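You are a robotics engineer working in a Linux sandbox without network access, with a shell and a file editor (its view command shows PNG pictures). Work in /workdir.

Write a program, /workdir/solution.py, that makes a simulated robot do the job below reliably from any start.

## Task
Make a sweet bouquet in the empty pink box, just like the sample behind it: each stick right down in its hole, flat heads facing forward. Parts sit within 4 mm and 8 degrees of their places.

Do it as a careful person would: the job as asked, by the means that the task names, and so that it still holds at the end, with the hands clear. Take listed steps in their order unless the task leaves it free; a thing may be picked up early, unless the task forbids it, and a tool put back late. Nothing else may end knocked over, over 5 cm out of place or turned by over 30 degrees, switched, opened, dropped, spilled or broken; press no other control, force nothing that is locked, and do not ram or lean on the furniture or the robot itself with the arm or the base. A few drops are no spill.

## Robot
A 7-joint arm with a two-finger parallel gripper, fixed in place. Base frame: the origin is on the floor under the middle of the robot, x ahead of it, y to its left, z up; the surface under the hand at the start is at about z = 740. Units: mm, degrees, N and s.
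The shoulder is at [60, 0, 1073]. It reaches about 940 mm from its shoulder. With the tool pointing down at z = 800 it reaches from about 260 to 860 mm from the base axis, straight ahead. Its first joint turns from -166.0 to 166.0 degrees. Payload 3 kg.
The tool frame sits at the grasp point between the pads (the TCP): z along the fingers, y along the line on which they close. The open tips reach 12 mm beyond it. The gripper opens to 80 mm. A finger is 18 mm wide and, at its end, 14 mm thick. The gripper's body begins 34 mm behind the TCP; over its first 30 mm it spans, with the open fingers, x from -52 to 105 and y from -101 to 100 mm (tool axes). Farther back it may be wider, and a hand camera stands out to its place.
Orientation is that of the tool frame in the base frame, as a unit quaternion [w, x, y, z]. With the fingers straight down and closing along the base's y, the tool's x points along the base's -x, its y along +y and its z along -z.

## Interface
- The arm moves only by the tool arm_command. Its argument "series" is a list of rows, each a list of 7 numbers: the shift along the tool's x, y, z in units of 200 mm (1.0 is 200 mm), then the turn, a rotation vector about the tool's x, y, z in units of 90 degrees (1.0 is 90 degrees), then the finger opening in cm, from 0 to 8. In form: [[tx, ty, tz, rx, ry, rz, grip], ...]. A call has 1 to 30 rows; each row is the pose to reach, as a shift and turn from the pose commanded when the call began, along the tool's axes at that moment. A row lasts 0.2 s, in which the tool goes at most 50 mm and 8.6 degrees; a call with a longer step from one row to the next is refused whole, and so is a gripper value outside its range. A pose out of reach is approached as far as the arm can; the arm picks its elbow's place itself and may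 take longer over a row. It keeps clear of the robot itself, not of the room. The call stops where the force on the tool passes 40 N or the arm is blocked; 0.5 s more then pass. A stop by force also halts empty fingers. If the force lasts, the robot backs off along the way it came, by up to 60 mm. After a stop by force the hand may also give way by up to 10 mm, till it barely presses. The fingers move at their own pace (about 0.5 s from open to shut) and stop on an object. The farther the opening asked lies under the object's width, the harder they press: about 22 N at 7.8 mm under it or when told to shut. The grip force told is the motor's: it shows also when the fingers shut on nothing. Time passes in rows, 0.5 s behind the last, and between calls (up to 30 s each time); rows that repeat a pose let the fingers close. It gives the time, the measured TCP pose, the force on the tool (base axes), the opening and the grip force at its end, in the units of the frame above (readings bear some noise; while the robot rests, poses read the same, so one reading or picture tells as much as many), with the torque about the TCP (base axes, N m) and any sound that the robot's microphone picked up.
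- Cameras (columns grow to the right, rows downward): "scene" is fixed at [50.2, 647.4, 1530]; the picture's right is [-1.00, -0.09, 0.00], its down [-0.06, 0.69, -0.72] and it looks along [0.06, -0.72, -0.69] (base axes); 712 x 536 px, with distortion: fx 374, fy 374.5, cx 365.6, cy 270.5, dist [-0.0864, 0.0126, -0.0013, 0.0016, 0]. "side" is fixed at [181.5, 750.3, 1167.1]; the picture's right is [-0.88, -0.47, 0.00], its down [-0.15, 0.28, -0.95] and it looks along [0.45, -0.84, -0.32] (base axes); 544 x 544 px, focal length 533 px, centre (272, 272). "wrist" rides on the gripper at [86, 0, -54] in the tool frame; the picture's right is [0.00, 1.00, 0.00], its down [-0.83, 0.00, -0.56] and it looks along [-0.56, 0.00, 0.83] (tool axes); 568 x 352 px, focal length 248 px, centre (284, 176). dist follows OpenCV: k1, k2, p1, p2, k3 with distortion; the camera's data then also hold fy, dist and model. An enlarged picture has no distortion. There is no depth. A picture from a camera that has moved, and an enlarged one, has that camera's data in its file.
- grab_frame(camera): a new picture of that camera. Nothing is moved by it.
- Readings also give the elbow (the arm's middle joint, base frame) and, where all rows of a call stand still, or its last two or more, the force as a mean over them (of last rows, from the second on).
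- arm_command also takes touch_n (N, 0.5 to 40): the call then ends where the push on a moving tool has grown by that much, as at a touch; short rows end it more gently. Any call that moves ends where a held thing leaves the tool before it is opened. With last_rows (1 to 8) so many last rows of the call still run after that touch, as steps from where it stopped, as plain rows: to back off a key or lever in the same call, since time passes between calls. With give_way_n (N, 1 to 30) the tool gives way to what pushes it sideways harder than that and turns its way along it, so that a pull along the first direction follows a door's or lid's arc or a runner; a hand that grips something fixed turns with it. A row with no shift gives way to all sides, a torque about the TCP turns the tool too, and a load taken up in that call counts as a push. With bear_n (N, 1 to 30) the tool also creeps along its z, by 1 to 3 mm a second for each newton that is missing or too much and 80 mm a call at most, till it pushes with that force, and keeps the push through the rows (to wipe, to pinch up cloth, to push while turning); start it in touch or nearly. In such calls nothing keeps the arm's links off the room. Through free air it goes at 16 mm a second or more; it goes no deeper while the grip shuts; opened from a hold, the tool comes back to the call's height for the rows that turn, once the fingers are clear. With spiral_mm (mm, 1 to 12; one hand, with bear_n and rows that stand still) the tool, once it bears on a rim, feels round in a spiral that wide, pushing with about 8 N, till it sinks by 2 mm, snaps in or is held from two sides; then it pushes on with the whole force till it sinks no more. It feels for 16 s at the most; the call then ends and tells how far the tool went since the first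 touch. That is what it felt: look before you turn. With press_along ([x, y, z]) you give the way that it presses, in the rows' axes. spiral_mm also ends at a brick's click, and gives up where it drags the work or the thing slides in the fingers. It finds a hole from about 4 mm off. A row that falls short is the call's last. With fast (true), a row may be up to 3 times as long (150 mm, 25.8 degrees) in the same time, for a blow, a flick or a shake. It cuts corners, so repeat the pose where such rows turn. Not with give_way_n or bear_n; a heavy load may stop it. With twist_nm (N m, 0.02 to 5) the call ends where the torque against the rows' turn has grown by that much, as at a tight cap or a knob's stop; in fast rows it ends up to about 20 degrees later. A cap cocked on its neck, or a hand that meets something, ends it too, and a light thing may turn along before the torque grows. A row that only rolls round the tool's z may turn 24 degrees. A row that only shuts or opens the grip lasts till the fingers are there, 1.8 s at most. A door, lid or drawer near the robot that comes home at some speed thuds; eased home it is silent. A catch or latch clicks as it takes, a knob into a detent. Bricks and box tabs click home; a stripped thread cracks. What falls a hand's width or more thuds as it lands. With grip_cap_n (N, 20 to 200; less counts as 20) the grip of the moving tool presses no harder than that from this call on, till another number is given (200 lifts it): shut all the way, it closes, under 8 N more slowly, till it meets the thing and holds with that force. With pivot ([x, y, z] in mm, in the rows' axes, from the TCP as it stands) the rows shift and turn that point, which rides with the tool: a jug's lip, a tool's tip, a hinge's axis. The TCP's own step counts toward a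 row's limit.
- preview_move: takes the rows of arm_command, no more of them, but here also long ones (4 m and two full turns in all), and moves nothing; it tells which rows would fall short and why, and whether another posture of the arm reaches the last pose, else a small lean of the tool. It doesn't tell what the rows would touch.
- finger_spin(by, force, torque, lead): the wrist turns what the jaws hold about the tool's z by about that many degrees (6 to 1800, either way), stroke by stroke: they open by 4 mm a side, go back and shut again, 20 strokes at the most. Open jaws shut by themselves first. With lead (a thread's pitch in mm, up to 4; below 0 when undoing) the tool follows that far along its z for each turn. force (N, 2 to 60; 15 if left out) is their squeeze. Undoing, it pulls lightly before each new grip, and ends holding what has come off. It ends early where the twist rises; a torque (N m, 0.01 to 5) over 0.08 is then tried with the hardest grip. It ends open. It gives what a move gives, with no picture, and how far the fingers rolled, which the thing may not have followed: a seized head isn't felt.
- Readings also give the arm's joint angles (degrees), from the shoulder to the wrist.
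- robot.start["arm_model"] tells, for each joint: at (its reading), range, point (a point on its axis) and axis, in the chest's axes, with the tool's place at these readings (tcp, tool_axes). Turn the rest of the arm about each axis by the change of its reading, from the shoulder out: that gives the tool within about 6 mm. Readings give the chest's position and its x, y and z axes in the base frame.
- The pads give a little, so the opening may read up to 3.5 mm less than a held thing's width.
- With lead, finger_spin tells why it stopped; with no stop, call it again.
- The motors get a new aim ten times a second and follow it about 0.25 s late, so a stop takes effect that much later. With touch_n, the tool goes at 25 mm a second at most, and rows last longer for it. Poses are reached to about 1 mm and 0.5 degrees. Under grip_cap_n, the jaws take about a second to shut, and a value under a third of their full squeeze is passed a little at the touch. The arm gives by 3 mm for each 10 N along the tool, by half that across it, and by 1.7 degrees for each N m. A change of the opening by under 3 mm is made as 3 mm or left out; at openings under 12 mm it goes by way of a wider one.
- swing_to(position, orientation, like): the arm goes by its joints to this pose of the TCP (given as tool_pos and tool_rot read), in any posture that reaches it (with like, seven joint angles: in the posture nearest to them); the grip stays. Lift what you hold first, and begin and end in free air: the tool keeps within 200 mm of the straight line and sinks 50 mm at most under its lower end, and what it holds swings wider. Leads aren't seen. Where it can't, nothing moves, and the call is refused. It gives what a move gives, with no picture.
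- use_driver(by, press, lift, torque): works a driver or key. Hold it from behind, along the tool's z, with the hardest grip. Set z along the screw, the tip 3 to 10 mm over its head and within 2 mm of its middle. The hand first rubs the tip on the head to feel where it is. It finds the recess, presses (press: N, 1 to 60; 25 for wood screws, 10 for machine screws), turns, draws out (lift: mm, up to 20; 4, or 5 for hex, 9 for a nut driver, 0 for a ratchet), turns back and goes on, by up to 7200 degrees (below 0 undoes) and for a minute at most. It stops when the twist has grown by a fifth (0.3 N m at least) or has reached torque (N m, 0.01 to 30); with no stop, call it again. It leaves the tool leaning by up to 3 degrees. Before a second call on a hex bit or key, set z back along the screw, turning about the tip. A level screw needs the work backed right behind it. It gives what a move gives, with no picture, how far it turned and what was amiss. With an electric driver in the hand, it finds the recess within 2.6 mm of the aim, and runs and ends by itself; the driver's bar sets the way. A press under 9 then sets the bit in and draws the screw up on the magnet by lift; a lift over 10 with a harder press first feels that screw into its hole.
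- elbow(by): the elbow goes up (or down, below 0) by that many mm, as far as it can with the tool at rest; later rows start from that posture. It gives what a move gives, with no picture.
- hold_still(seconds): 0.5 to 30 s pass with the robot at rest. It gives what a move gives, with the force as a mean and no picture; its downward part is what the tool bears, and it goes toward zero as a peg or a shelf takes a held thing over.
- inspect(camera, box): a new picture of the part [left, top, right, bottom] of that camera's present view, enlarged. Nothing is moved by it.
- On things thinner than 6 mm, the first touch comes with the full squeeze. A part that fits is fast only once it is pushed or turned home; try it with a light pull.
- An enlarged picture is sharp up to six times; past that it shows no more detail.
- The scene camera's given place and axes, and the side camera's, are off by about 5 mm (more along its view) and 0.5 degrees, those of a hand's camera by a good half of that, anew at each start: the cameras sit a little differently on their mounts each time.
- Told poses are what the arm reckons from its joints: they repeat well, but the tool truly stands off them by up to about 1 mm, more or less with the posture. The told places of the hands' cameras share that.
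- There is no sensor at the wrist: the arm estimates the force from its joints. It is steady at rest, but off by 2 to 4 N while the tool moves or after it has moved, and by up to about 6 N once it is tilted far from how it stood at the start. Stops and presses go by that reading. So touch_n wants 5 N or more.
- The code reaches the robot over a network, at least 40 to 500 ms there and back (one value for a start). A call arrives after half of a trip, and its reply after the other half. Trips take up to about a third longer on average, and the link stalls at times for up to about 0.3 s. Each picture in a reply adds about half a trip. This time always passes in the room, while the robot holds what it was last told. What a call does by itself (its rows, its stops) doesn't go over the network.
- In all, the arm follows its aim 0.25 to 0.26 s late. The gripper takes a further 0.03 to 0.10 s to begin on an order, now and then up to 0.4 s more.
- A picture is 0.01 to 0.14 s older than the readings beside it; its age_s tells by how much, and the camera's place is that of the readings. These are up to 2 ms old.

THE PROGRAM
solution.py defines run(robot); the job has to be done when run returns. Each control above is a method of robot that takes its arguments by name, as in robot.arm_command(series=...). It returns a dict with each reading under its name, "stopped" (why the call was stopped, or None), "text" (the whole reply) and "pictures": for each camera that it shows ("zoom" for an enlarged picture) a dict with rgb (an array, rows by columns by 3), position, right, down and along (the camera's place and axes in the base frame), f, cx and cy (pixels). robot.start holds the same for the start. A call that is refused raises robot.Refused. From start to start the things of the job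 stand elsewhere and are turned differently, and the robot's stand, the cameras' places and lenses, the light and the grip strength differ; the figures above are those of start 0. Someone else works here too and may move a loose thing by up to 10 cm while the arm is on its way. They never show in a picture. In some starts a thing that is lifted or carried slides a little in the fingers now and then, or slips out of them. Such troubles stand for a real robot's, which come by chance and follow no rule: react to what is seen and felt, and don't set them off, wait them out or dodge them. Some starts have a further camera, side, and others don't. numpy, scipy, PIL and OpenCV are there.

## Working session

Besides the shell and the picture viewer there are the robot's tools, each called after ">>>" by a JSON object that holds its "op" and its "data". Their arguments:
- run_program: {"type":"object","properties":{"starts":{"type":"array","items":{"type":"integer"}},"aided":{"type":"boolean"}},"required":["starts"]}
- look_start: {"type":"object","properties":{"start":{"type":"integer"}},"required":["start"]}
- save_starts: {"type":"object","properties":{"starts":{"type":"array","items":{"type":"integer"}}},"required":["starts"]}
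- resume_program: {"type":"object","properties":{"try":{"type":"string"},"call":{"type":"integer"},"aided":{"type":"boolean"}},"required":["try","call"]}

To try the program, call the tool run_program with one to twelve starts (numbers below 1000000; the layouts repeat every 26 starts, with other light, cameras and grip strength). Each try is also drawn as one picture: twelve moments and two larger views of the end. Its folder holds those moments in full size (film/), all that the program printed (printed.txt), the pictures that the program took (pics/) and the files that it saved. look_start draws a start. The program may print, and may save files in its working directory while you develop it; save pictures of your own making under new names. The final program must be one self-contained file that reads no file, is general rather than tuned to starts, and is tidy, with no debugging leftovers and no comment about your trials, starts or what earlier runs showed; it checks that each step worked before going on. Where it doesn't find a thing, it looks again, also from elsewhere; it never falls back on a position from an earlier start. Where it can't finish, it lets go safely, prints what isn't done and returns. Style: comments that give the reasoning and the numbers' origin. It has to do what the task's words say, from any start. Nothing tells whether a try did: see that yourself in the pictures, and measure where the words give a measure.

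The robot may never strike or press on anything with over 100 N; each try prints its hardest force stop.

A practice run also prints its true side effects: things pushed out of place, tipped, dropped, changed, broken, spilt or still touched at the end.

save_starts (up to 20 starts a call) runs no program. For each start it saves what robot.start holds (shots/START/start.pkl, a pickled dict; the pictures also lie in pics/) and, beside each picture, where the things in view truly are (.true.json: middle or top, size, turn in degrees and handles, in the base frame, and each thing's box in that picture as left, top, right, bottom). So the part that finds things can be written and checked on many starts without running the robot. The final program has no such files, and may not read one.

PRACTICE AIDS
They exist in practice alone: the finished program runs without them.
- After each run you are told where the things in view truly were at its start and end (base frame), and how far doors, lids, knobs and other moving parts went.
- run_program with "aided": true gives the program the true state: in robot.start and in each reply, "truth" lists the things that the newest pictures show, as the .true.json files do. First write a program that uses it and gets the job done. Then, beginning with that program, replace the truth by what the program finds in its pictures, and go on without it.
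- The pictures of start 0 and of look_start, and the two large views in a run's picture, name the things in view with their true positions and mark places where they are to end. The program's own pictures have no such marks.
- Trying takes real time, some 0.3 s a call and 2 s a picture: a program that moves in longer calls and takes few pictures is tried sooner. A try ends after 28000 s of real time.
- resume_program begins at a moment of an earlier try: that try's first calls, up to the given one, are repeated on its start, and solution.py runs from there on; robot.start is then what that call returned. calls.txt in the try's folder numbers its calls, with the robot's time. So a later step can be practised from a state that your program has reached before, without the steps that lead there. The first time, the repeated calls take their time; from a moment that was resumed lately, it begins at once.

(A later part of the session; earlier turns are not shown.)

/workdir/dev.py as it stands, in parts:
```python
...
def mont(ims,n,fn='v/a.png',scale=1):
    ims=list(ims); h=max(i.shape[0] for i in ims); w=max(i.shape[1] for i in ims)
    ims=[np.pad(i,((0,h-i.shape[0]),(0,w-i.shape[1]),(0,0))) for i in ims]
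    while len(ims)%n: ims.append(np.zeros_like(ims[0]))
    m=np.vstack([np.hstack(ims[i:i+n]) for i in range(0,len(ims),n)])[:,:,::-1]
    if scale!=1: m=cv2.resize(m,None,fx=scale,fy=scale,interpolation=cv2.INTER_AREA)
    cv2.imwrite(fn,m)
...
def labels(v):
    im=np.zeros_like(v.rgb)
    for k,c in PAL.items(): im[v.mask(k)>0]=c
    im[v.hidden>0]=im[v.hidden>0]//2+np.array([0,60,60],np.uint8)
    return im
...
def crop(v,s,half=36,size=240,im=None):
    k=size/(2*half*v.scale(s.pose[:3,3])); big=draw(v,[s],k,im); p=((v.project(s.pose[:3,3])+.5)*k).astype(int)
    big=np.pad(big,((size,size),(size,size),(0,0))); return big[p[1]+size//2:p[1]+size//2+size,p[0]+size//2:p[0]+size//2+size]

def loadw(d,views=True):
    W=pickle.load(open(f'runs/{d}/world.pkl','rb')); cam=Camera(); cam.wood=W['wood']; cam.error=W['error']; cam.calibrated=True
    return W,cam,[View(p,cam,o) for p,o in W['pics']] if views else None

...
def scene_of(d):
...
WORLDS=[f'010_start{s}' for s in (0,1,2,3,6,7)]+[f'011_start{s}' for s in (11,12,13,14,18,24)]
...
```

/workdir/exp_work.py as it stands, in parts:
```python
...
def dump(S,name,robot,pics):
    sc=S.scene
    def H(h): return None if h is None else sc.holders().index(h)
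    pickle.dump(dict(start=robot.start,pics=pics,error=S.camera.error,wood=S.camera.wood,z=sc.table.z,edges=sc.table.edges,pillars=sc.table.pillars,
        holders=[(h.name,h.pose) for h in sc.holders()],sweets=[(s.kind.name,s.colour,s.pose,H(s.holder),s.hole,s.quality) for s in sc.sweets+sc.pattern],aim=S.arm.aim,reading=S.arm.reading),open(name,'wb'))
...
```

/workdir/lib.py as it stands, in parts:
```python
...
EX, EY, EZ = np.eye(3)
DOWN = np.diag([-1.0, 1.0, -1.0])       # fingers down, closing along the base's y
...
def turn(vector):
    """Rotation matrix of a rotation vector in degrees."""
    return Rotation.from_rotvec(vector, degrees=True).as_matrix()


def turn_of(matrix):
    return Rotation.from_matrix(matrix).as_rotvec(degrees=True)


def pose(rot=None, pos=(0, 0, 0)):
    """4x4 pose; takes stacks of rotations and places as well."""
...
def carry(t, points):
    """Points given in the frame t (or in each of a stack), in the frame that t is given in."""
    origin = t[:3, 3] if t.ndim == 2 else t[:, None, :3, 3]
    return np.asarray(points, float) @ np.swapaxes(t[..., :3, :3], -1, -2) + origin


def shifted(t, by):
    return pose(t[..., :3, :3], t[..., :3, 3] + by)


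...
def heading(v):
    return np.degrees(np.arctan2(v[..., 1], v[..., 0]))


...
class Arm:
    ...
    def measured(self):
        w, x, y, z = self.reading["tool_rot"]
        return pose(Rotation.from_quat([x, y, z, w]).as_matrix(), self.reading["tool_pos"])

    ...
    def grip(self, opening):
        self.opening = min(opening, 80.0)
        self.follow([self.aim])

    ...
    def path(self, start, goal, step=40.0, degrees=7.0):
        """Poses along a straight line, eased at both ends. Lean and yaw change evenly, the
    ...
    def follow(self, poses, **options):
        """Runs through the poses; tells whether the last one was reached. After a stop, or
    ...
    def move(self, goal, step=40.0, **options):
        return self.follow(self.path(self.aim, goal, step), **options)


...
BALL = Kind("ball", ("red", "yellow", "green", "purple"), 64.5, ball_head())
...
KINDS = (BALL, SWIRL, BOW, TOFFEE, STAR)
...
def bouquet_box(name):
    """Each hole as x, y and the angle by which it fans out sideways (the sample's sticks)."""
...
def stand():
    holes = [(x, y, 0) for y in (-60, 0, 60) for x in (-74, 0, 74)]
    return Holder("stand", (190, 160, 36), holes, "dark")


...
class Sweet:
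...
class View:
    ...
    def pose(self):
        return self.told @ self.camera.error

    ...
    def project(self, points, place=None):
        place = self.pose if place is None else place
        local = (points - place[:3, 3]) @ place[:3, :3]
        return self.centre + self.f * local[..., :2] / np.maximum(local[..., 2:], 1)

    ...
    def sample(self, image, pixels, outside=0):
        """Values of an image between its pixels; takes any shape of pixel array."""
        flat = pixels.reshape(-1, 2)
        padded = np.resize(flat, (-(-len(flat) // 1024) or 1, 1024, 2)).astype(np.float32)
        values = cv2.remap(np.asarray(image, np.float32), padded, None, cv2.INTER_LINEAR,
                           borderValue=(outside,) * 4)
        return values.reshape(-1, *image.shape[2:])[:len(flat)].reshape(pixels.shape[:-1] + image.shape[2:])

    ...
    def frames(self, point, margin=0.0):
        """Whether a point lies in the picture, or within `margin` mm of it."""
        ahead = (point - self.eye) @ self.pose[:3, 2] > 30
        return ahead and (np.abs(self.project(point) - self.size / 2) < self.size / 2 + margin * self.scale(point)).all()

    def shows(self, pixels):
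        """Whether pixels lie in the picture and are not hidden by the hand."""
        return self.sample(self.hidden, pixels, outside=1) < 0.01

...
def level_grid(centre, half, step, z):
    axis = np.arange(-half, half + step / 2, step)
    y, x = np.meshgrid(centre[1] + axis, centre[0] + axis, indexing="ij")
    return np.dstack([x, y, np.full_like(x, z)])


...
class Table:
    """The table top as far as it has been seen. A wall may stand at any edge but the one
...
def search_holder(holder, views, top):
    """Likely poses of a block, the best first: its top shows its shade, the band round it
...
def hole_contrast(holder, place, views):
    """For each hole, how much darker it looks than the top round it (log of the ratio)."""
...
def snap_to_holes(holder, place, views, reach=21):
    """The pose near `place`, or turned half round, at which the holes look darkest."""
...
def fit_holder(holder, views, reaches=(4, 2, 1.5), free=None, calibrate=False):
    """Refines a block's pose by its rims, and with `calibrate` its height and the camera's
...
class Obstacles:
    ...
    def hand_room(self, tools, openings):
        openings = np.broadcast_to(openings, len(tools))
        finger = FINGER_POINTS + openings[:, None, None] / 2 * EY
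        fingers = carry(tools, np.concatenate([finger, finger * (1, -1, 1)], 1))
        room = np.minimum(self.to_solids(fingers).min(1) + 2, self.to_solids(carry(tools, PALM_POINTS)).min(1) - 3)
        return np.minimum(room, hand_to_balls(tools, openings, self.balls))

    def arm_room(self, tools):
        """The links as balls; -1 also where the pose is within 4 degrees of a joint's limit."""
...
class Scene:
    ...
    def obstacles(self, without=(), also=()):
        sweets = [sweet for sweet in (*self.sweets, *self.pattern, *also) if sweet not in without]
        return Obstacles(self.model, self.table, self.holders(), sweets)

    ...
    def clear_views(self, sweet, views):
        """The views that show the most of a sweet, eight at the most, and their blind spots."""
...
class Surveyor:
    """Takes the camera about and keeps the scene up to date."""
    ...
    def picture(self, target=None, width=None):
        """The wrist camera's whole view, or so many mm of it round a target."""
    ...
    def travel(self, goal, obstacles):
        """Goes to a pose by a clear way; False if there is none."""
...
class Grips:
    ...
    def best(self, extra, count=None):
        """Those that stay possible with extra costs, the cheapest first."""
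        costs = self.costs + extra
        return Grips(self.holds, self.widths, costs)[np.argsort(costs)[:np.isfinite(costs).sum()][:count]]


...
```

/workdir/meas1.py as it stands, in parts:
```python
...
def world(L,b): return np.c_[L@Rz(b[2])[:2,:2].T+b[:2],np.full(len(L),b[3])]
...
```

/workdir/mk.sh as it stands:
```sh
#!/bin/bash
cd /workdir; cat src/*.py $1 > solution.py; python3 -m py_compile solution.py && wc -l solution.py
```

View /workdir/v/a.png

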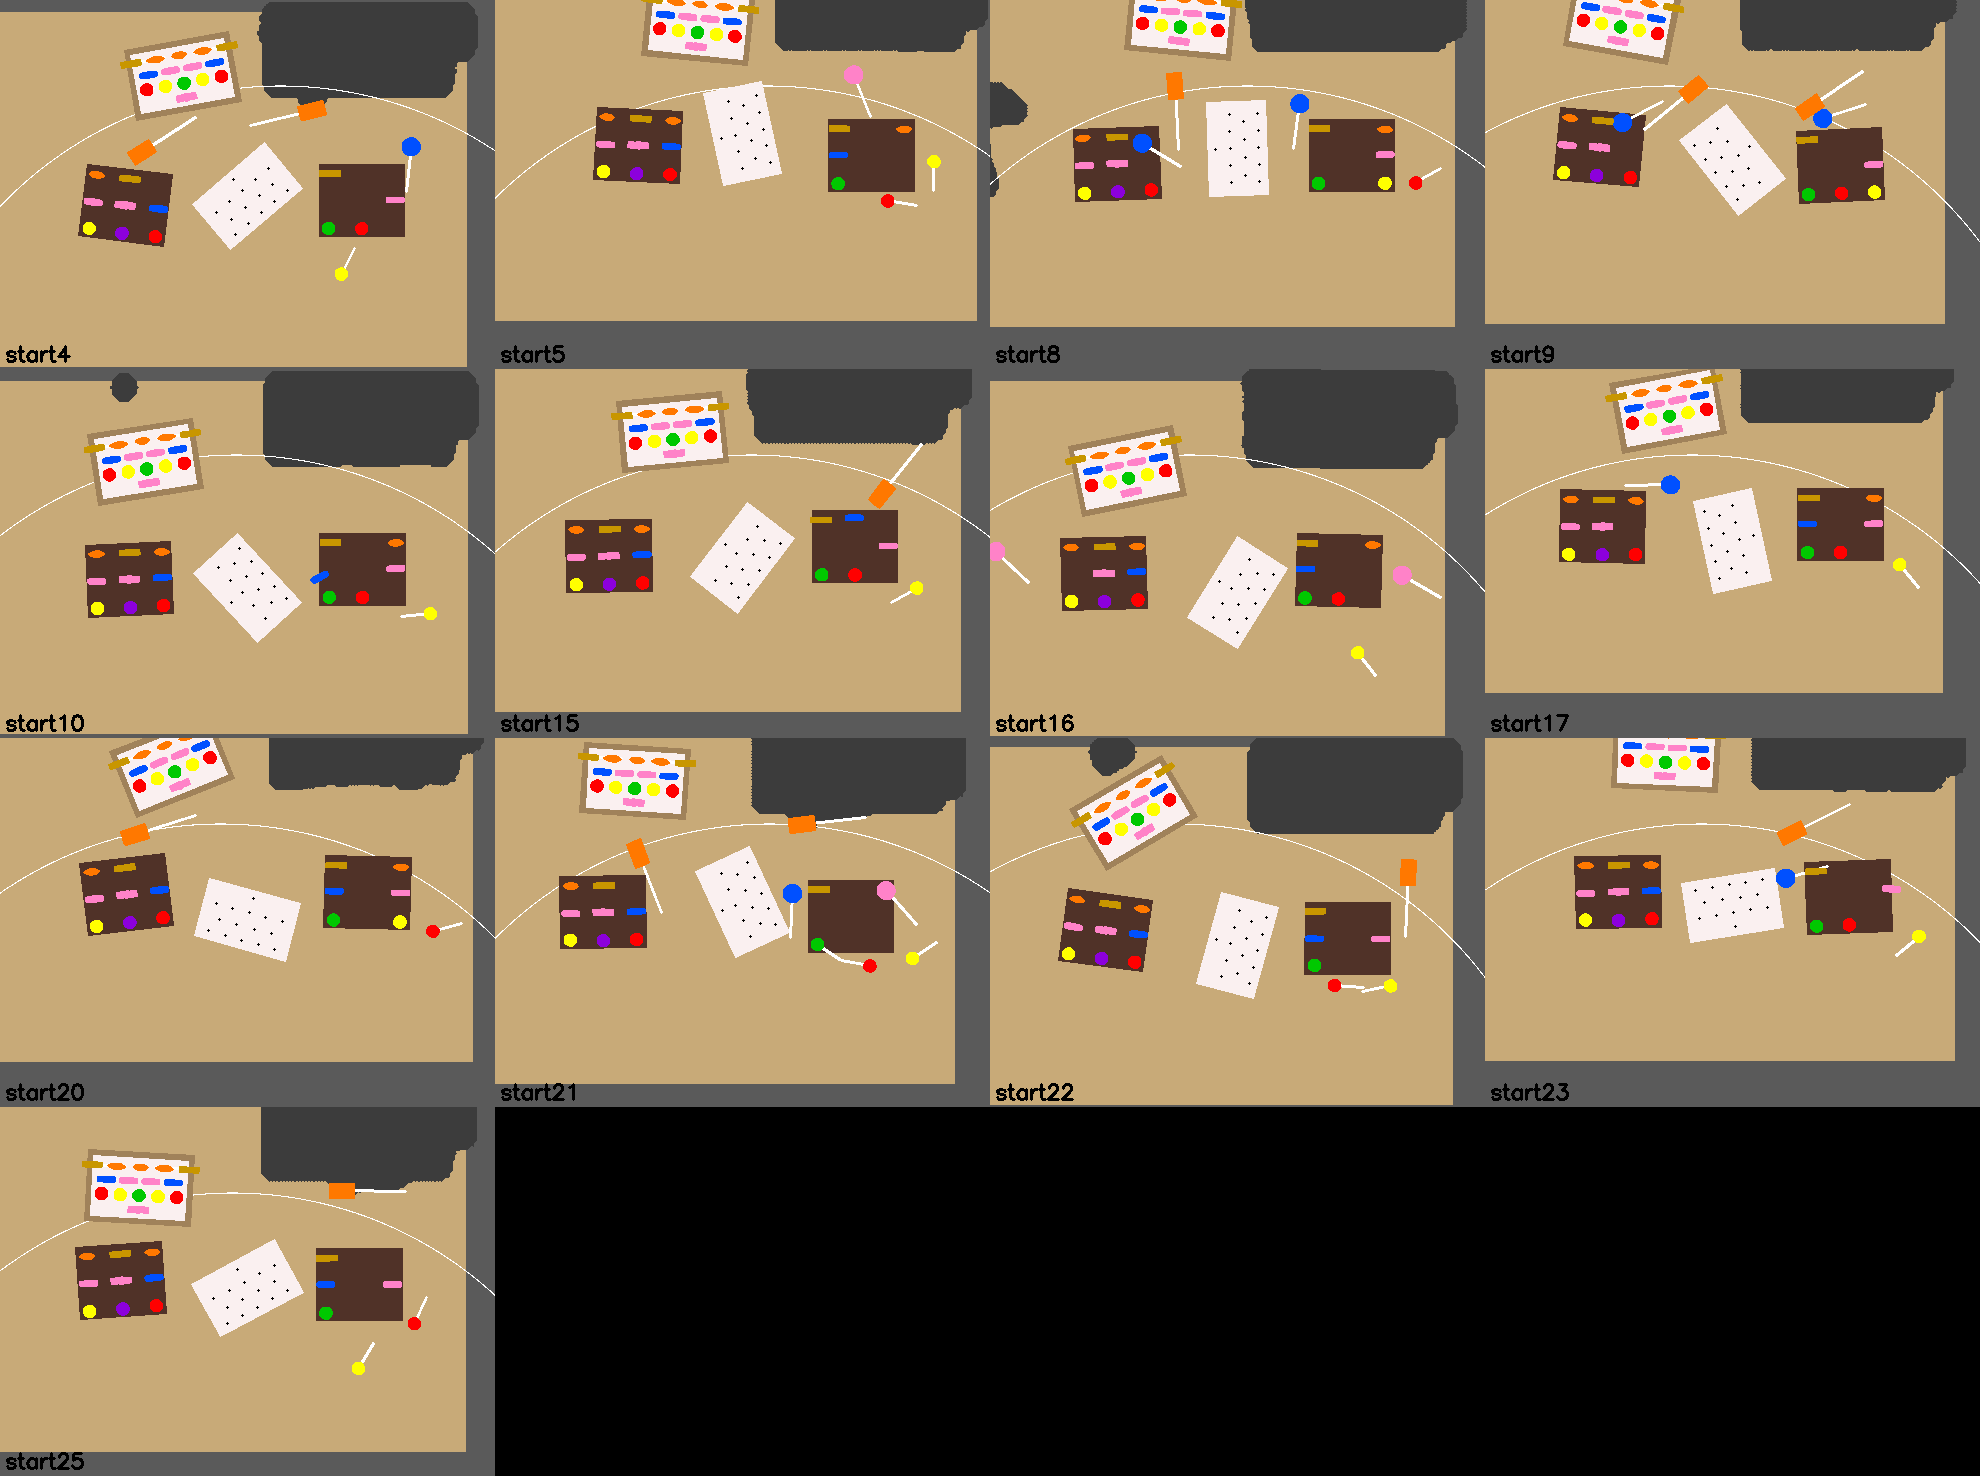

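```bash
cd /workdir && cat > t.py <<'E'
from dev import *
W,cam,views=loadw('014_start19'); print(cam.wood)
ims=[]
for i in (0,2,5,6,7,8): ims+= [views[i].rgb,labels(views[i])]
mont(ims,4,'v/a.png',0.8)
box=bouquet_box('box')
for n in (4,13):
    vs=views[:n]
    for p in search_holder(box,vs,785):
        q=snap_to_holes(box,p,vs); print(n,p[:3,3],heading(p[:3,0]),q[:3,3],heading(q[:3,0]),np.percentile(hole_contrast(box,q,vs),70))
E
OMP_NUM_THREADS=1 python3 t.py
```

```text
[0.3 0.4 5.2]
4 [655.7 -79.  785. ] 84.0 [654.2 -79.  785. ] 86.0 0.18308699652552604
4 [ 115.7 -214.   785. ] 108.0 [ 120.2 -193.   785. ] -66.0 0.0027042597532272333
4 [130.7 260.  785. ] 0.0 [109.7 239.  785. ] -178.00000000000003 0.0042476713657379145
4 [1042.7  734.   785. ] 12.0 [1026.2  755.   785. ] 18.000000000000004 0.0059836596250534045
13 [654.1 -76.5 785. ] 87.0 [652.6 -76.5 785. ] 85.0 0.16518979743123055
13 [ 81.1  10.5 785. ] 102.0 [100.6  -0.  785. ] -72.0 0.00072979579369227
13 [1032.1 -589.5  785. ] 147.0 [1011.1 -574.5  785. ] -31.000000000000018 0.019970641657710075
13 [ 828.1 -634.5  785. ] 144.0 [ 849.1 -613.5  785. ] -30.000000000000004 0.001093089580535887
```

View /workdir/v/a.png

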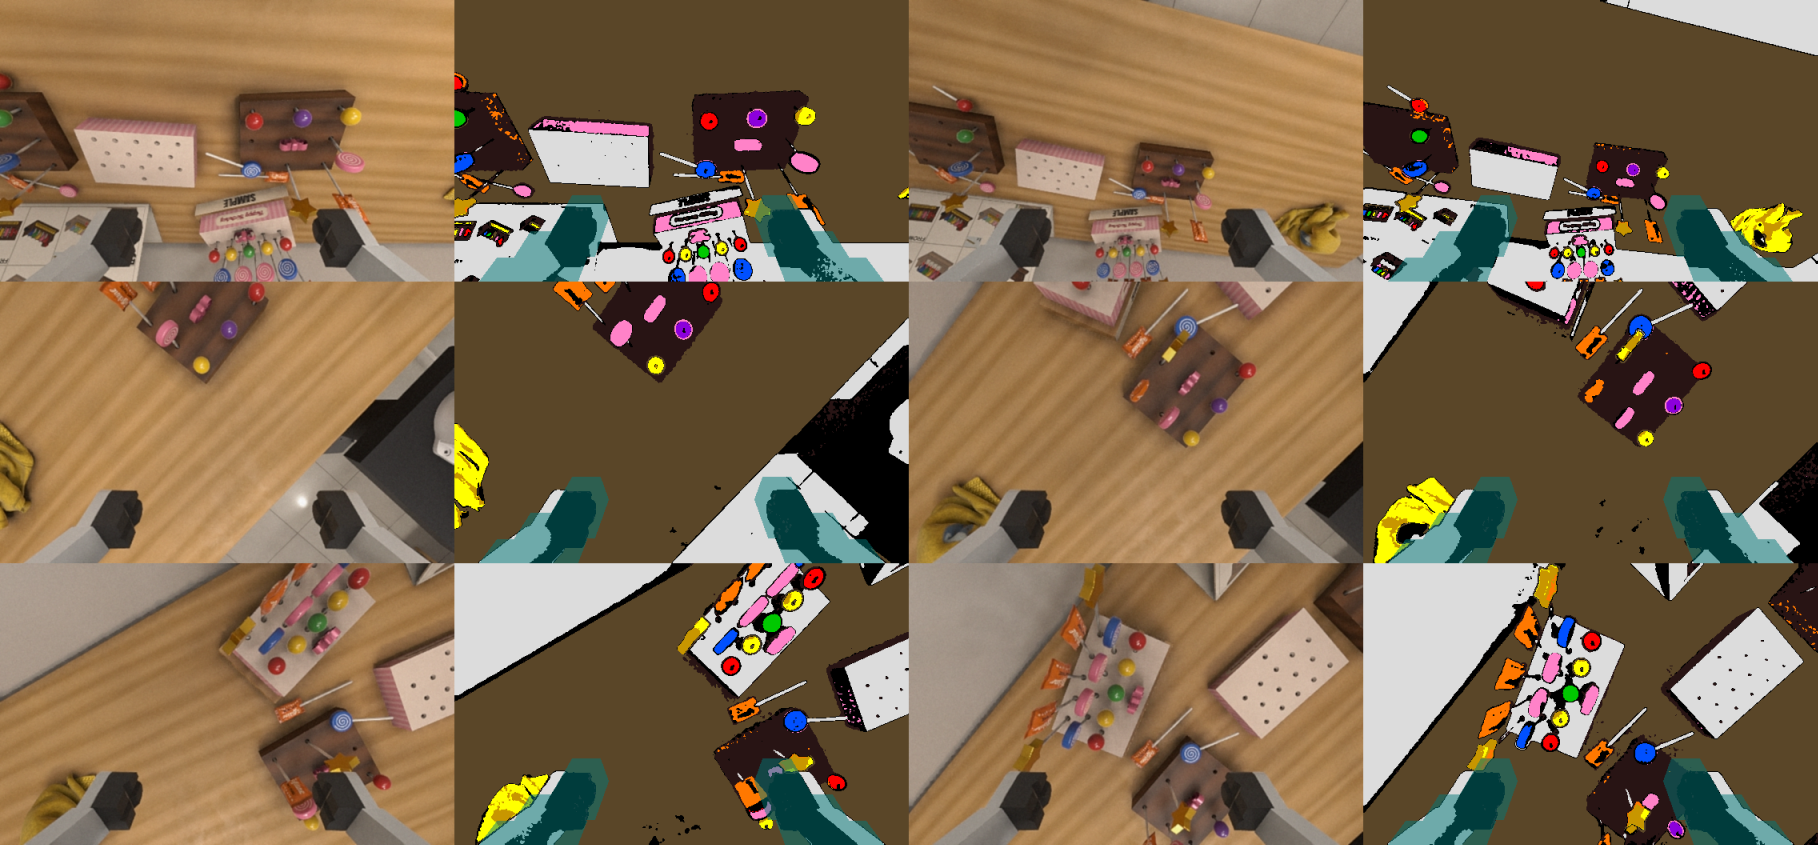

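```bash
cd /workdir && cat > t.py <<'E'
from dev import *
W,cam,views=loadw('014_start19')
box=bouquet_box('box')
for n in (4,13):
    vs=views[:n]; box.pose=snap_to_holes(box,search_holder(box,vs,785)[0],vs)
    print(fit_holder(box,vs,(8,4,2)),box.pose[:3,3])
print(fit_holder(box,views[:20],(8,6,4,2,1.5),calibrate=True),box.pose[:3,3],cam.error[:3,3],turn_of(cam.error[:3,:3]))
for d in WORLDS:
    W=loadw(d,False)[0]; print(d,W['error'][:3,3],turn_of(W['error'][:3,:3]),round(W['z'],1),len(W['pics']))
ims=[]
for d,names in (('014_start21',('green ball','blue swirl')),('014_start23',('blue swirl',))):
    sc,W=scene_of(d); _,cam,views=loadw(d)
    for s in sc.sweets:
        if str(s) in names and not s.holder:
            vs,bl=sc.clear_views(s,views); ims+=[crop(v,s,90,300) for v in (vs+vs)[:6]]
mont(ims,6)
E
OMP_NUM_THREADS=1 python3 t.py
```

```text
0.29673041332510797 [654.8 -76.6 785. ]
0.19063374904555866 [655.  -77.2 785. ]
0.8279102140247085 [650.8 -73.3 785. ] [-0.4 -0.9 12.5] [-0.1  0.1 -0.1]
010_start0 [-0.9  0.1 -0.3] [-0.1  0.2  0.2] 740.3 26
010_start1 [ 2.5  0.2 -0.3] [-0.2 -0.1 -0. ] 740.3 28
010_start2 [-0.4  0.2 -0.1] [-0.1  0.  -0.1] 740.4 31
010_start3 [ 0.9 -0.4 -3.2] [ 0.3 -0.  -0.1] 740.7 27
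013_start4 [-2.3 -0.3  0.9] [-0.1  0.2  0.1] 739.0 31
013_start5 [ 3.  -2.6 -0.6] [-0.   0.2 -0.2] 740.5 23
010_start6 [-2.3  2.  -5.7] [0.5 0.1 0. ] 740.0 29
010_start7 [ 1.9  1.2 -1.6] [ 0.  -0.1  0. ] 739.9 48
013_start8 [-0.1 -2.8  1.8] [-0.5 -0.1 -0. ] 739.7 22
013_start9 [ 2.2 -0.1  3.1] [ 0.1 -0.1 -0.1] 739.8 30
013_start10 [ 2.4  1.  -3. ] [-0.   0.1  0.1] 740.3 26
011_start11 [ 0.9 -2.4  5.4] [-0.  -0.1 -0.1] 740.1 30
011_start12 [-2.4 -1.2 -2.9] [ 0.1  0.  -0.2] 741.5 27
011_start13 [-1.4  2.9 -5.8] [-0.1  0.2  0.1] 739.7 70
011_start14 [ 3.8 -0.   6.4] [-0.4  0.1 -0.2] 741.5 27
013_start15 [ 2.2 -0.  -2.1] [-0.1 -0.   0.5] 740.5 26
013_start16 [-1.5  3.1 -4.4] [-0.  -0.   0.2] 740.1 28
014_start17 [-0.3 -1.1 -1.9] [-0.2 -0.3  0. ] 740.7 26
011_start18 [ 1.8 -2.  -3.3] [ 0.3 -0.   0.1] 741.3 32
014_start19 [0. 0. 0.] [0. 0. 0.] 740.0 56
014_start20 [ 0.6 -0.2 -1.8] [ 0.4 -0.3 -0. ] 740.9 27
014_start21 [1.3 1.1 2.7] [-0.3  0.2  0.3] 740.4 44
014_start22 [ 0.1 -0.4  1.8] [-0.1  0.1  0.3] 739.4 27
014_start23 [ 1.4 -0.6  6.8] [-0.3  0.3  0.1] 739.9 41
011_start24 [ 1.9  2.  -2.6] [ 0.3 -0.  -0.2] 740.2 81
014_start25 [ 1.8 -0.5  2.1] [-0.2 -0.1 -0.2] 739.7 28
```

View /workdir/v/a.png

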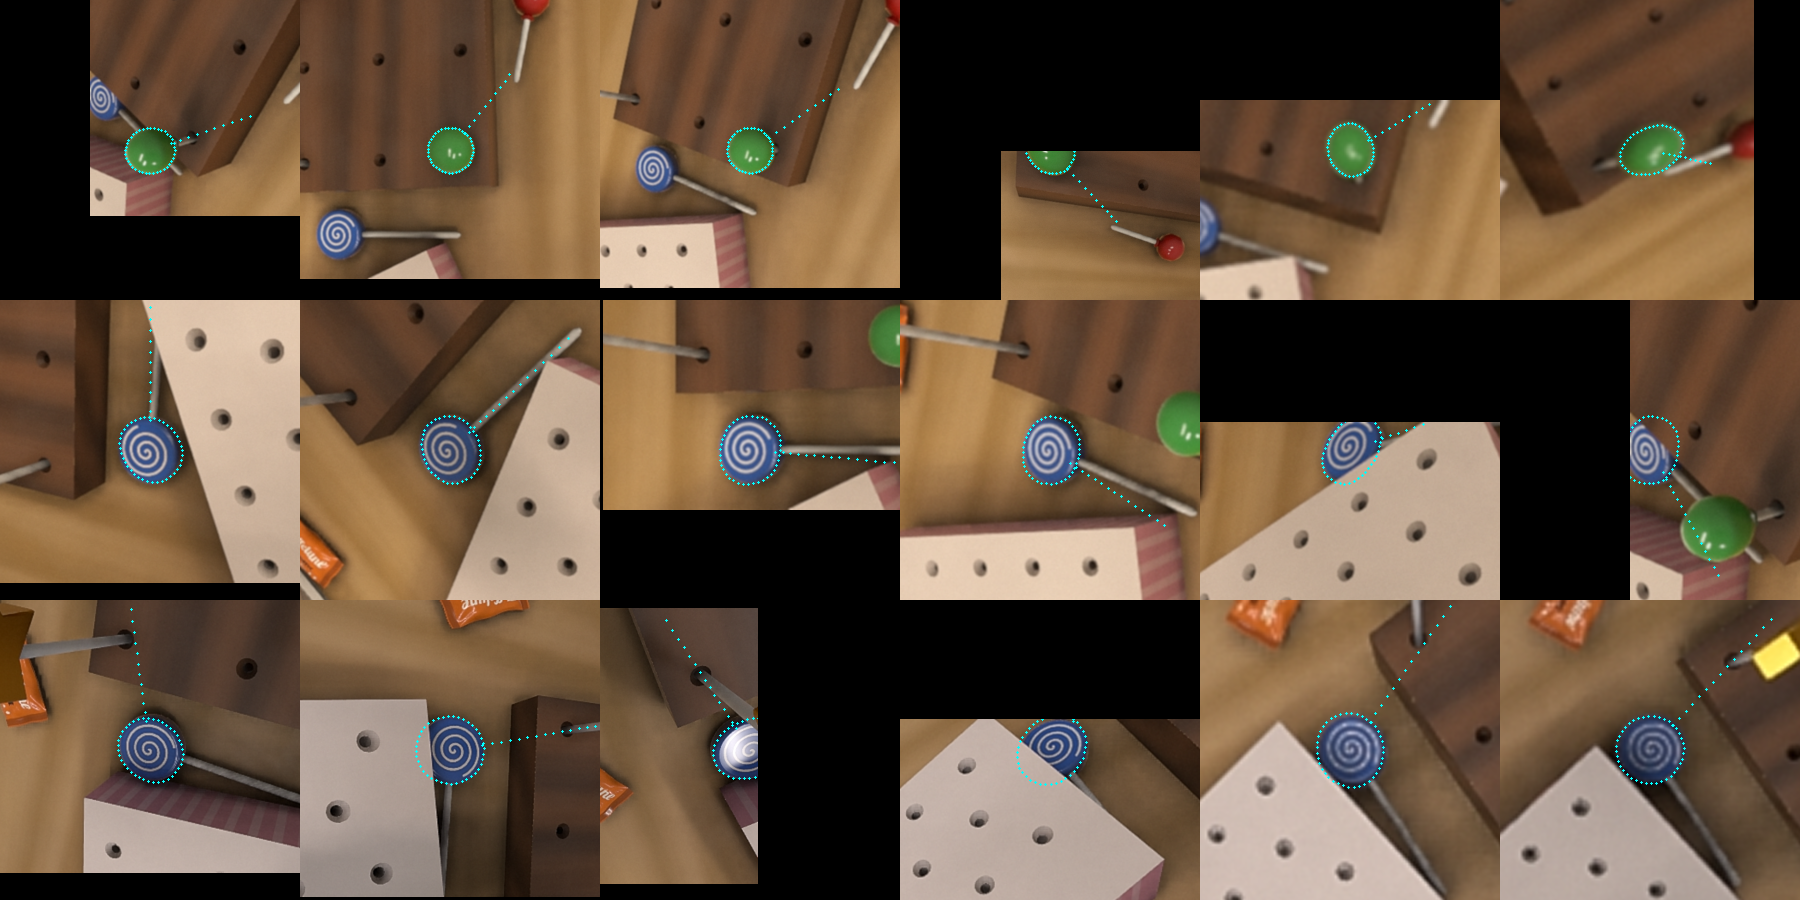

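```bash
cd /workdir && cat > embed.py <<'E'
"""embed.py DIR... : writes exp_pre.py with the surveyed scenes of these runs, so experiments can skip the survey"""
import sys,pickle,base64,zlib,numpy as np
out={}
for d in sys.argv[1:]:
    W=pickle.load(open(f'/workdir/runs/{d}/world.pkl','rb')); key=tuple(np.round(W['start']['joint angles'],0).tolist())+(int(W['start']['pictures']['wrist']['rgb'].mean()),)
    out[key]={k:W[k] for k in ('error','wood','z','edges','pillars','holders','sweets')}
open('/workdir/exp_pre.py','w').write(f'''
import base64,zlib,pickle
PRE=pickle.loads(zlib.decompress(base64.b64decode({base64.b64encode(zlib.compress(pickle.dumps(out)))!r})))
def preload(S,robot):
    now=np.r_[robot.start['joint angles'],robot.start['pictures']['wrist']['rgb'].mean()]
    W=PRE[min(PRE,key=lambda k:np.abs(np.array(k)-now).sum())]; sc=S.scene
    t=Table.__new__(Table); t.z=W['z']; t.edges=W['edges']; t.walls=[e for e in t.edges if e[1]>0]; t.pillars=W['pillars']
    t.axes=np.c_[t.edges[1][0],t.edges[3][0],EZ]
    t.to_pillar=t.STEP*(ndimage.distance_transform_edt(1-t.pillars)-ndimage.distance_transform_edt(t.pillars)); sc.table=t
    H=[]
    for n,p in W['holders']:
        h={{'box':sc.box,'sample':sc.sample}}.get(n) or stand(); h.pose=p; H.append(h)
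        if n=='stand': sc.stands.append(h)
    K={{k.name:k for k in KINDS}}
    for k,c,p,h,hole,q in W['sweets']:
        s=Sweet(K[k],c,p,None if h is None else H[h],hole); s.quality=q; s.seen_close=True
        (sc.pattern if s.holder is sc.sample else sc.sweets).append(s)
    S.camera.error,S.camera.wood,S.camera.calibrated=W['error'],W['wood'],True
''')
E
python3 embed.py 013_start4 && cat > exp_drag.py <<'E'

import os
def run(robot):
    np.set_printoptions(precision=1,suppress=True)
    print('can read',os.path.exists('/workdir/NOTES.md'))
    S=Surveyor(robot); preload(S,robot); sc,arm=S.scene,S.arm
    def tr(s):
        r=robot.grab_frame(camera='scene'); c=carry(s.pose,(s.kind.half[2]-s.kind.reach)/2*EZ)
        T=r['truth']; T=T['things'] if isinstance(T,dict) else T
        t=min([t for t in T if t['name'].startswith(s.kind.name)],key=lambda t:np.linalg.norm(t['centre']-c)); return np.r_[t['centre'],t['yaw']]
    arm.grip(0)
    loose={str(s)+str(int(s.pose[1,3]>100)):s for s in sc.sweets if not s.holder}
    for name,by,lean,mode in (('yellow ball0',(-10,-30,0),0,'pos'),('blue swirl0',(-20,-25,0),20,'bear'),('blue swirl0',(-30,-10,0),35,'pos'),('orange toffee0',(-25,30,0),30,'bear'),('orange toffee0',(0,40,0),30,'pos')):
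        s=loose[name]; top=s.pose[:3,3]+(s.kind.half[1])*EZ; ob=sc.obstacles([s]); by=np.array(by,float)
        rots=np.array([turn(a*EZ)@turn(lean*EY)@turn(r*EZ)@DOWN for a in range(0,360,30) for r in ((0,180) if lean else (0,))])
        tools=pose(rots,top-np.einsum('nij,nj->ni',rots,np.c_[9*np.sign(-rots[:,2,0]).round(3)*(lean>0),np.zeros(len(rots)),np.full(len(rots),12)]))
        room=np.min([np.minimum(ob.hand_room(t,0),ob.arm_room(t)[0]) for t in (tools,shifted(tools,by),shifted(tools,40*EZ))],0)
        tool=tools[room.argmax()]; print(name,'room',room.max(),'truth',(t0:=tr(s)))
        if room.max()<2 or not S.travel(shifted(tool,30*EZ),sc.obstacles()): continue
        arm.move(shifted(tool,5*EZ)); f0=np.array(arm.reading['contact_force'])
        arm.move(shifted(tool,-5*EZ),touch_n=5); print('  touch',arm.reading['stopped'],(arm.measured()-tool)[:3,3],f0,arm.reading['contact_force'])
        a=arm.aim
        if mode=='bear':
            arm.follow(arm.path(arm.aim,shifted(arm.aim,by),step=6),bear_n=6,press_along=(arm.aim[:3,:3].T@-EZ).tolist()); arm.aim=arm.measured()
        else:
            arm.move(shifted(arm.aim,by-1.0*EZ),step=6)
        print('  drag',mode,arm.reading['stopped'],(arm.measured()-a)[:3,3],arm.reading['contact_force'],[k for k in arm.reading if k not in robot.start and k not in('text','truth')])
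        arm.move(shifted(arm.aim,40*EZ),step=10); S.picture()
        t1=tr(s); print('  moved',t1-t0,'asked',by); s.pose=shifted(s.pose,(t1-t0)[:3])
E
./mk.sh "exp_pre.py exp_drag.py"
```

```text
2009 solution.py
```

>>> {"op": "run_program", "data": {"starts": [4], "aided": true}}

```text
start 4: the program ran to its end; ended at 13 s after 13 calls; force stops 0; side effects: none; picture: runs/015_start4/film.png
truly, at the start (base frame, mm): bouquet box middle [614.0, 73.0, 762.0], turned 130.0 degrees; ball lollipop middle [542.0, 424.0, 785.0], turned -97.0 degrees; ball lollipop middle [524.0, 277.0, 785.0], turned -97.0 degrees; swirl lollipop middle [602.0, 416.0, 806.0], turned -97.0 degrees; bow pick middle [594.0, 344.0, 774.0], turned -97.0 degrees; swirl lollipop middle [586.0, 270.0, 806.0], turned -97.0 degrees; toffee pick middle [663.0, 408.0, 831.0], turned -97.0 degrees; star pick middle [654.0, 335.0, 828.0], turned -97.0 degrees; toffee pick middle [742.0, 260.0, 747.0], turned -147.0 degrees; ball lollipop middle [542.0, -108.0, 785.0], turned -90.0 degrees; ball lollipop middle [542.0, -182.0, 785.0], turned -90.0 degrees; ball lollipop middle [464.0, -147.0, 753.0], turned -117.0 degrees; swirl lollipop middle [684.0, -286.0, 746.0], turned 83.0 degrees; swirl lollipop middle [606.0, -256.0, 806.0], turned -90.0 degrees; star pick middle [666.0, -109.0, 828.0], turned -90.0 degrees; toffee pick middle [791.0, -17.0, 747.0], turned 14.0 degrees
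truly, at the end (base frame, mm): bouquet box middle [614.0, 73.0, 762.0], turned 130.0 degrees; ball lollipop middle [542.0, 424.0, 785.0], turned -97.0 degrees; ball lollipop middle [524.0, 277.0, 785.0], turned -97.0 degrees; swirl lollipop middle [602.0, 416.0, 806.0], turned -97.0 degrees; bow pick middle [594.0, 344.0, 774.0], turned -97.0 degrees; swirl lollipop middle [586.0, 270.0, 806.0], turned -97.0 degrees; toffee pick middle [663.0, 408.0, 831.0], turned -97.0 degrees; star pick middle [654.0, 335.0, 828.0], turned -97.0 degrees; toffee pick middle [742.0, 260.0, 747.0], turned -147.0 degrees; ball lollipop middle [542.0, -108.0, 785.0], turned -90.0 degrees; ball lollipop middle [542.0, -182.0, 785.0], turned -90.0 degrees; ball lollipop middle [463.0, -155.0, 749.0], turned -121.0 degrees; swirl lollipop middle [684.0, -286.0, 746.0], turned 83.0 degrees; swirl lollipop middle [606.0, -256.0, 806.0], turned -90.0 degrees; star pick middle [666.0, -109.0, 828.0], turned -90.0 degrees; toffee pick middle [791.0, -17.0, 747.0], turned 14.0 degrees
can read True
yellow ball0 room 25.0 truth [ 464. -147.  753. -117.]
  touch stopped in row 3: the force on the tool changed by as much as was asked; the commanded pose now lies on the row's line, as far along as the tool got [ 0.2 -0.3  0.2] [1.4 0.3 2.4] [0.6, -0.1, 1.5]
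  drag pos None [-10.2 -30.4  -1. ] [-0.3, -0.6, 3.3] ["joints allow a turn about the tool's z of"]
  moved [-1. -8. -4. -4.] asked [-10. -30.   0.]
blue swirl0 room -1.8513933919272034 truth [ 684. -286.  746.   83.]
blue swirl0 room -1.0 truth [ 684. -286.  746.   83.]
orange toffee0 room -41.60295352433387 truth [791. -17. 747.  14.]
orange toffee0 room -41.60295352433387 truth [791. -17. 747.  14.]
```

```bash
cd /workdir && rm embed.py && cat > exp_pre.py <<'E'

import pickle,glob
def preload(S,robot):
    """loads the surveyed scene of this very start, so that experiments can skip the survey"""
    keys=pickle.load(open('/workdir/v/keys.pkl','rb'))
    now=np.r_[robot.start['joint angles'],robot.start['pictures']['wrist']['rgb'].mean((0,1))]
    W=keys[min(keys,key=lambda k:np.abs(np.array(k)-now).sum())]; sc=S.scene
    t=Table.__new__(Table); t.__dict__.update(W['table']); sc.table=t
    H=[]
    for n,p in W['holders']:
        h={'box':sc.box,'sample':sc.sample}.get(n) or stand(); h.pose=p; H.append(h)
        if n=='stand': sc.stands.append(h)
    K={k.name:k for k in KINDS}
    for k,c,p,h,hole,q in W['sweets']:
        s=Sweet(K[k],c,p,None if h is None else H[h],hole); s.quality=q; s.seen_close=True
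        (sc.pattern if s.holder is sc.sample else sc.sweets).append(s)
    S.camera.error,S.camera.wood,S.camera.calibrated=W['error'],W['wood'],True
E
cat > mkkeys.py <<'E'
from dev import *
out={}
for d in WORLDS:
    sc,W=scene_of(d)
    if sc.box.pose is None: continue
    out[tuple(np.r_[W['start']['joint angles'],W['start']['pictures']['wrist']['rgb'].mean((0,1))])]=dict(table=sc.table.__dict__,**{k:W[k] for k in ('error','wood','holders','sweets')})
pickle.dump(out,open('v/keys.pkl','wb'))
E
OMP_NUM_THREADS=1 python3 mkkeys.py
python3 - <<'E'
s=open('/workdir/exp_drag.py').read()
a=s.index("    loose="); b=s.index("        rots=")
s=s[:a]+'''    s=min([s for s in sc.sweets if not s.holder and s.kind is not BALL],key=lambda s:-s.pose[1,3])
    for by,lean,mode in (((-30,10,0),0,'pos'),((-30,0,0),0,'bear'),((0,40,0),30,'bear'),((-40,0,0),30,'pos'),((-40,-20,0),50,'bear')):
        name=str(s); top=s.pose[:3,3]+(s.kind.half[1])*EZ; ob=sc.obstacles([s]); by=np.array(by,float)
'''+s[b:]
s=s.replace("print('  touch',arm.reading['stopped'],","print('  touch',bool(arm.reading['stopped']),").replace(",[k for k in arm.reading if k not in robot.start and k not in('text','truth')]","")
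s=s.replace("touch_n=5","touch_n=6")
open('/workdir/exp_drag.py','w').write(s)
E
./mk.sh "exp_pre.py exp_drag.py"
cat > t.py <<'E'
from dev import *
# the card's lean: photo-consistency of its face over planes through its foot
for d in ('010_start0','013_start5','011_start14'):
    sc,W=scene_of(d); _,cam,views=loadw(d); t=sc.table; c=sc.box.pose[:3,3]
    ax=max([s*t.axes[:,i] for i in (0,1) for s in (1,-1)],key=lambda v:v@c); ay=np.cross(EZ,ax)
    P=level_grid((0,0),t.HALF,t.STEP,t.z)[t.pillars>0]; lab,n=ndimage.label(t.pillars); big=np.argmax(ndimage.sum(t.pillars,lab,range(n+1)))
    P=level_grid((0,0),t.HALF,t.STEP,t.z)[lab==big]; front=np.percentile(P@ax,1); mid=np.median(P@ay); best=[]
    for off in range(-15,30,3):
        for lean in range(10,50,2):
            up=np.sin(np.radians(lean))*ax+np.cos(np.radians(lean))*EZ
            G=(front+off)*ax+t.z*EZ+(mid+np.arange(-120,120,3.))[:,None,None]*ay+np.arange(20,200,3.)[None,:,None]*up
            V=np.array([np.where(v.shows(v.project(G))&v.frames(G[40,30],100),v.sample(v.tone[...,2],v.project(G)),np.nan) for v in views[:18]])
            V-=np.nanmedian(V,(1,2),keepdims=True); best.append((np.nanmean(np.nanstd(V,0)),off,lean))
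    print(d,front,P[:,:2].__matmul__(ax[:2]).min(),sorted(best)[:3])
E
OMP_NUM_THREADS=1 python3 -W ignore t.py
```

```text
2008 solution.py
010_start0 835.0 835.0 [(np.float32(0.047078736), -6, 30), (np.float32(0.0502003), -3, 28), (np.float32(0.05035889), -9, 32)]
013_start5 940.4520189781082 936.9164850721754 [(np.float32(0.042148847), -12, 30), (np.float32(0.046518955), -9, 28), (np.float32(0.047418837), -15, 32)]
011_start14 825.0 810.0 [(np.float32(0.04541865), 3, 30), (np.float32(0.048665084), 6, 28), (np.float32(0.050046604), 0, 32)]
```

>>> {"op": "run_program", "data": {"starts": [16,7], "aided": true}}

```text
start 16: the program ran to its end; ended at 60 s after 42 calls; force stops 0; side effects: none; picture: runs/016_start16/film.png
truly, at the start (base frame, mm): bouquet box middle [554.0, -103.0, 762.0], turned 149.0 degrees; ball lollipop middle [531.0, 266.0, 785.0], turned -88.0 degrees; ball lollipop middle [535.0, 118.0, 785.0], turned -88.0 degrees; swirl lollipop middle [614.0, 405.0, 746.0], turned 138.0 degrees; bow pick middle [594.0, 194.0, 774.0], turned -88.0 degrees; swirl lollipop middle [597.0, 120.0, 806.0], turned -88.0 degrees; toffee pick middle [653.0, 268.0, 831.0], turned -88.0 degrees; star pick middle [655.0, 194.0, 828.0], turned -88.0 degrees; toffee pick middle [656.0, 122.0, 831.0], turned -88.0 degrees; ball lollipop middle [543.0, -253.0, 785.0], turned -91.0 degrees; ball lollipop middle [542.0, -327.0, 785.0], turned -91.0 degrees; ball lollipop middle [403.0, -387.0, 753.0], turned 128.0 degrees; swirl lollipop middle [606.0, -254.0, 806.0], turned -91.0 degrees; swirl lollipop middle [576.0, -503.0, 746.0], turned 150.0 degrees; star pick middle [666.0, -256.0, 828.0], turned -91.0 degrees; toffee pick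 middle [663.0, -403.0, 831.0], turned -91.0 degrees
truly, at the end (base frame, mm): bouquet box middle [554.0, -103.0, 762.0], turned 149.0 degrees; ball lollipop middle [531.0, 266.0, 785.0], turned -88.0 degrees; ball lollipop middle [535.0, 118.0, 785.0], turned -88.0 degrees; swirl lollipop middle [501.0, 442.0, 746.0], turned 138.0 degrees; bow pick middle [594.0, 194.0, 774.0], turned -88.0 degrees; swirl lollipop middle [597.0, 120.0, 806.0], turned -88.0 degrees; toffee pick middle [653.0, 268.0, 831.0], turned -88.0 degrees; star pick middle [655.0, 194.0, 828.0], turned -88.0 degrees; toffee pick middle [656.0, 122.0, 831.0], turned -88.0 degrees; ball lollipop middle [543.0, -253.0, 785.0], turned -91.0 degrees; ball lollipop middle [542.0, -327.0, 785.0], turned -91.0 degrees; ball lollipop middle [403.0, -387.0, 753.0], turned 128.0 degrees; swirl lollipop middle [606.0, -254.0, 806.0], turned -91.0 degrees; swirl lollipop middle [576.0, -503.0, 746.0], turned 150.0 degrees; star pick middle [666.0, -256.0, 828.0], turned -91.0 degrees; toffee pick middle [663.0, -403.0, 831.0], turned -91.0 degrees
can read True
pink swirl room 14.024564422013327 truth [614. 405. 746. 138.]
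  touch True [0.5 0.2 0.2] [0.9 0.8 1.8] [0.0, -0.2, 2.0]
  drag pos None [-30.3   9.2  -0.1] [1.5, -0.8, 2.1]
  moved [-25.   8.   0.   0.] asked [-30.  10.   0.]
pink swirl room 14.024564422013327 truth [589. 413. 746. 138.]
  touch True [-0.1 -0.1  0.2] [-0.6  0.1  0.7] [-0.7, 0.8, 0.5]
  drag bear None [-29.    0.1   0. ] [2.3, -0.7, 5.6]
  moved [-30.   0.   0.   0.] asked [-30.   0.   0.]
pink swirl room 14.024564422013327 truth [559. 413. 746. 138.]
  touch True [-0.4  0.   0.2] [0.4 0.1 3.5] [0.6, -0.4, 3.3]
  drag bear None [ 0.3 39.7 -0.2] [-0.4, -2.5, 6.7]
  moved [ 1. 39.  0.  0.] asked [ 0. 40.  0.]
pink swirl room 14.024564422013327 truth [560. 452. 746. 138.]
  touch True [-0.1  0.3  0.2] [-0.3  1.1  2.5] [-0.6, 0.7, 2.3]
  drag pos None [-40.   -0.1  -0.2] [1.5, 0.8, 3.2]
  moved [-36.   1.   0.   0.] asked [-40.   0.   0.]
pink swirl room 9.50960907159731 truth [524. 453. 746. 138.]
  touch True [-0.1  0.2 -0.1] [-1.1 -1.   2.2] [-1.0, -0.3, 3.5]
  drag bear None [-39.4 -19.8  -0.3] [1.2, 0.7, 6.1]
  moved [-23. -11.   0.   0.] asked [-40. -20.   0.]

start 7: the program ran to its end; ended at 2 s after 6 calls; force stops 0; side effects: none; picture: runs/016_start7/film.png
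truly, at the start (base frame, mm): bouquet box middle [433.0, 447.0, 762.0], turned -35.0 degrees; ball lollipop middle [155.0, 665.0, 785.0], turned -43.0 degrees; ball lollipop middle [265.0, 565.0, 785.0], turned -43.0 degrees; swirl lollipop middle [198.0, 710.0, 806.0], turned -43.0 degrees; bow pick middle [252.0, 661.0, 774.0], turned -43.0 degrees; swirl lollipop middle [307.0, 611.0, 806.0], turned -43.0 degrees; toffee pick middle [133.0, 764.0, 747.0], turned 137.0 degrees; star pick middle [294.0, 704.0, 828.0], turned -43.0 degrees; toffee pick middle [380.0, 651.0, 747.0], turned 157.0 degrees; ball lollipop middle [531.0, 307.0, 785.0], turned -45.0 degrees; ball lollipop middle [686.0, 147.0, 753.0], turned -149.0 degrees; ball lollipop middle [600.0, 179.0, 749.0], turned -154.0 degrees; swirl lollipop middle [686.0, 355.0, 800.0], turned -96.0 degrees; swirl lollipop middle [680.0, 247.0, 806.0], turned -45.0 degrees; star pick middle [619.0, 393.0, 828.0], turned -45.0 degrees; toffee pick middle [722.0, 289.0, 831.0], turned -45.0 degrees
truly, at the end (base frame, mm): bouquet box middle [433.0, 447.0, 762.0], turned -35.0 degrees; ball lollipop middle [155.0, 665.0, 785.0], turned -43.0 degrees; ball lollipop middle [265.0, 565.0, 785.0], turned -43.0 degrees; swirl lollipop middle [198.0, 710.0, 806.0], turned -43.0 degrees; bow pick middle [252.0, 661.0, 774.0], turned -43.0 degrees; swirl lollipop middle [307.0, 611.0, 806.0], turned -43.0 degrees; toffee pick middle [133.0, 764.0, 747.0], turned 137.0 degrees; star pick middle [294.0, 704.0, 828.0], turned -43.0 degrees; toffee pick middle [380.0, 651.0, 747.0], turned 157.0 degrees; ball lollipop middle [531.0, 307.0, 785.0], turned -45.0 degrees; ball lollipop middle [686.0, 147.0, 753.0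], turned -149.0 degrees; ball lollipop middle [600.0, 179.0, 749.0], turned -154.0 degrees; swirl lollipop middle [686.0, 355.0, 800.0], turned -96.0 degrees; swirl lollipop middle [680.0, 247.0, 806.0], turned -45.0 degrees; star pick middle [619.0, 393.0, 828.0], turned -45.0 degrees; toffee pick middle [722.0, 289.0, 831.0], turned -45.0 degrees
can read True
orange toffee room -1.0 truth [133. 764. 747. 137.]
orange toffee room -1.0 truth [133. 764. 747. 137.]
orange toffee room -1.0 truth [133. 764. 747. 137.]
orange toffee room -1.0 truth [133. 764. 747. 137.]
orange toffee room -1.0 truth [133. 764. 747. 137.]
```

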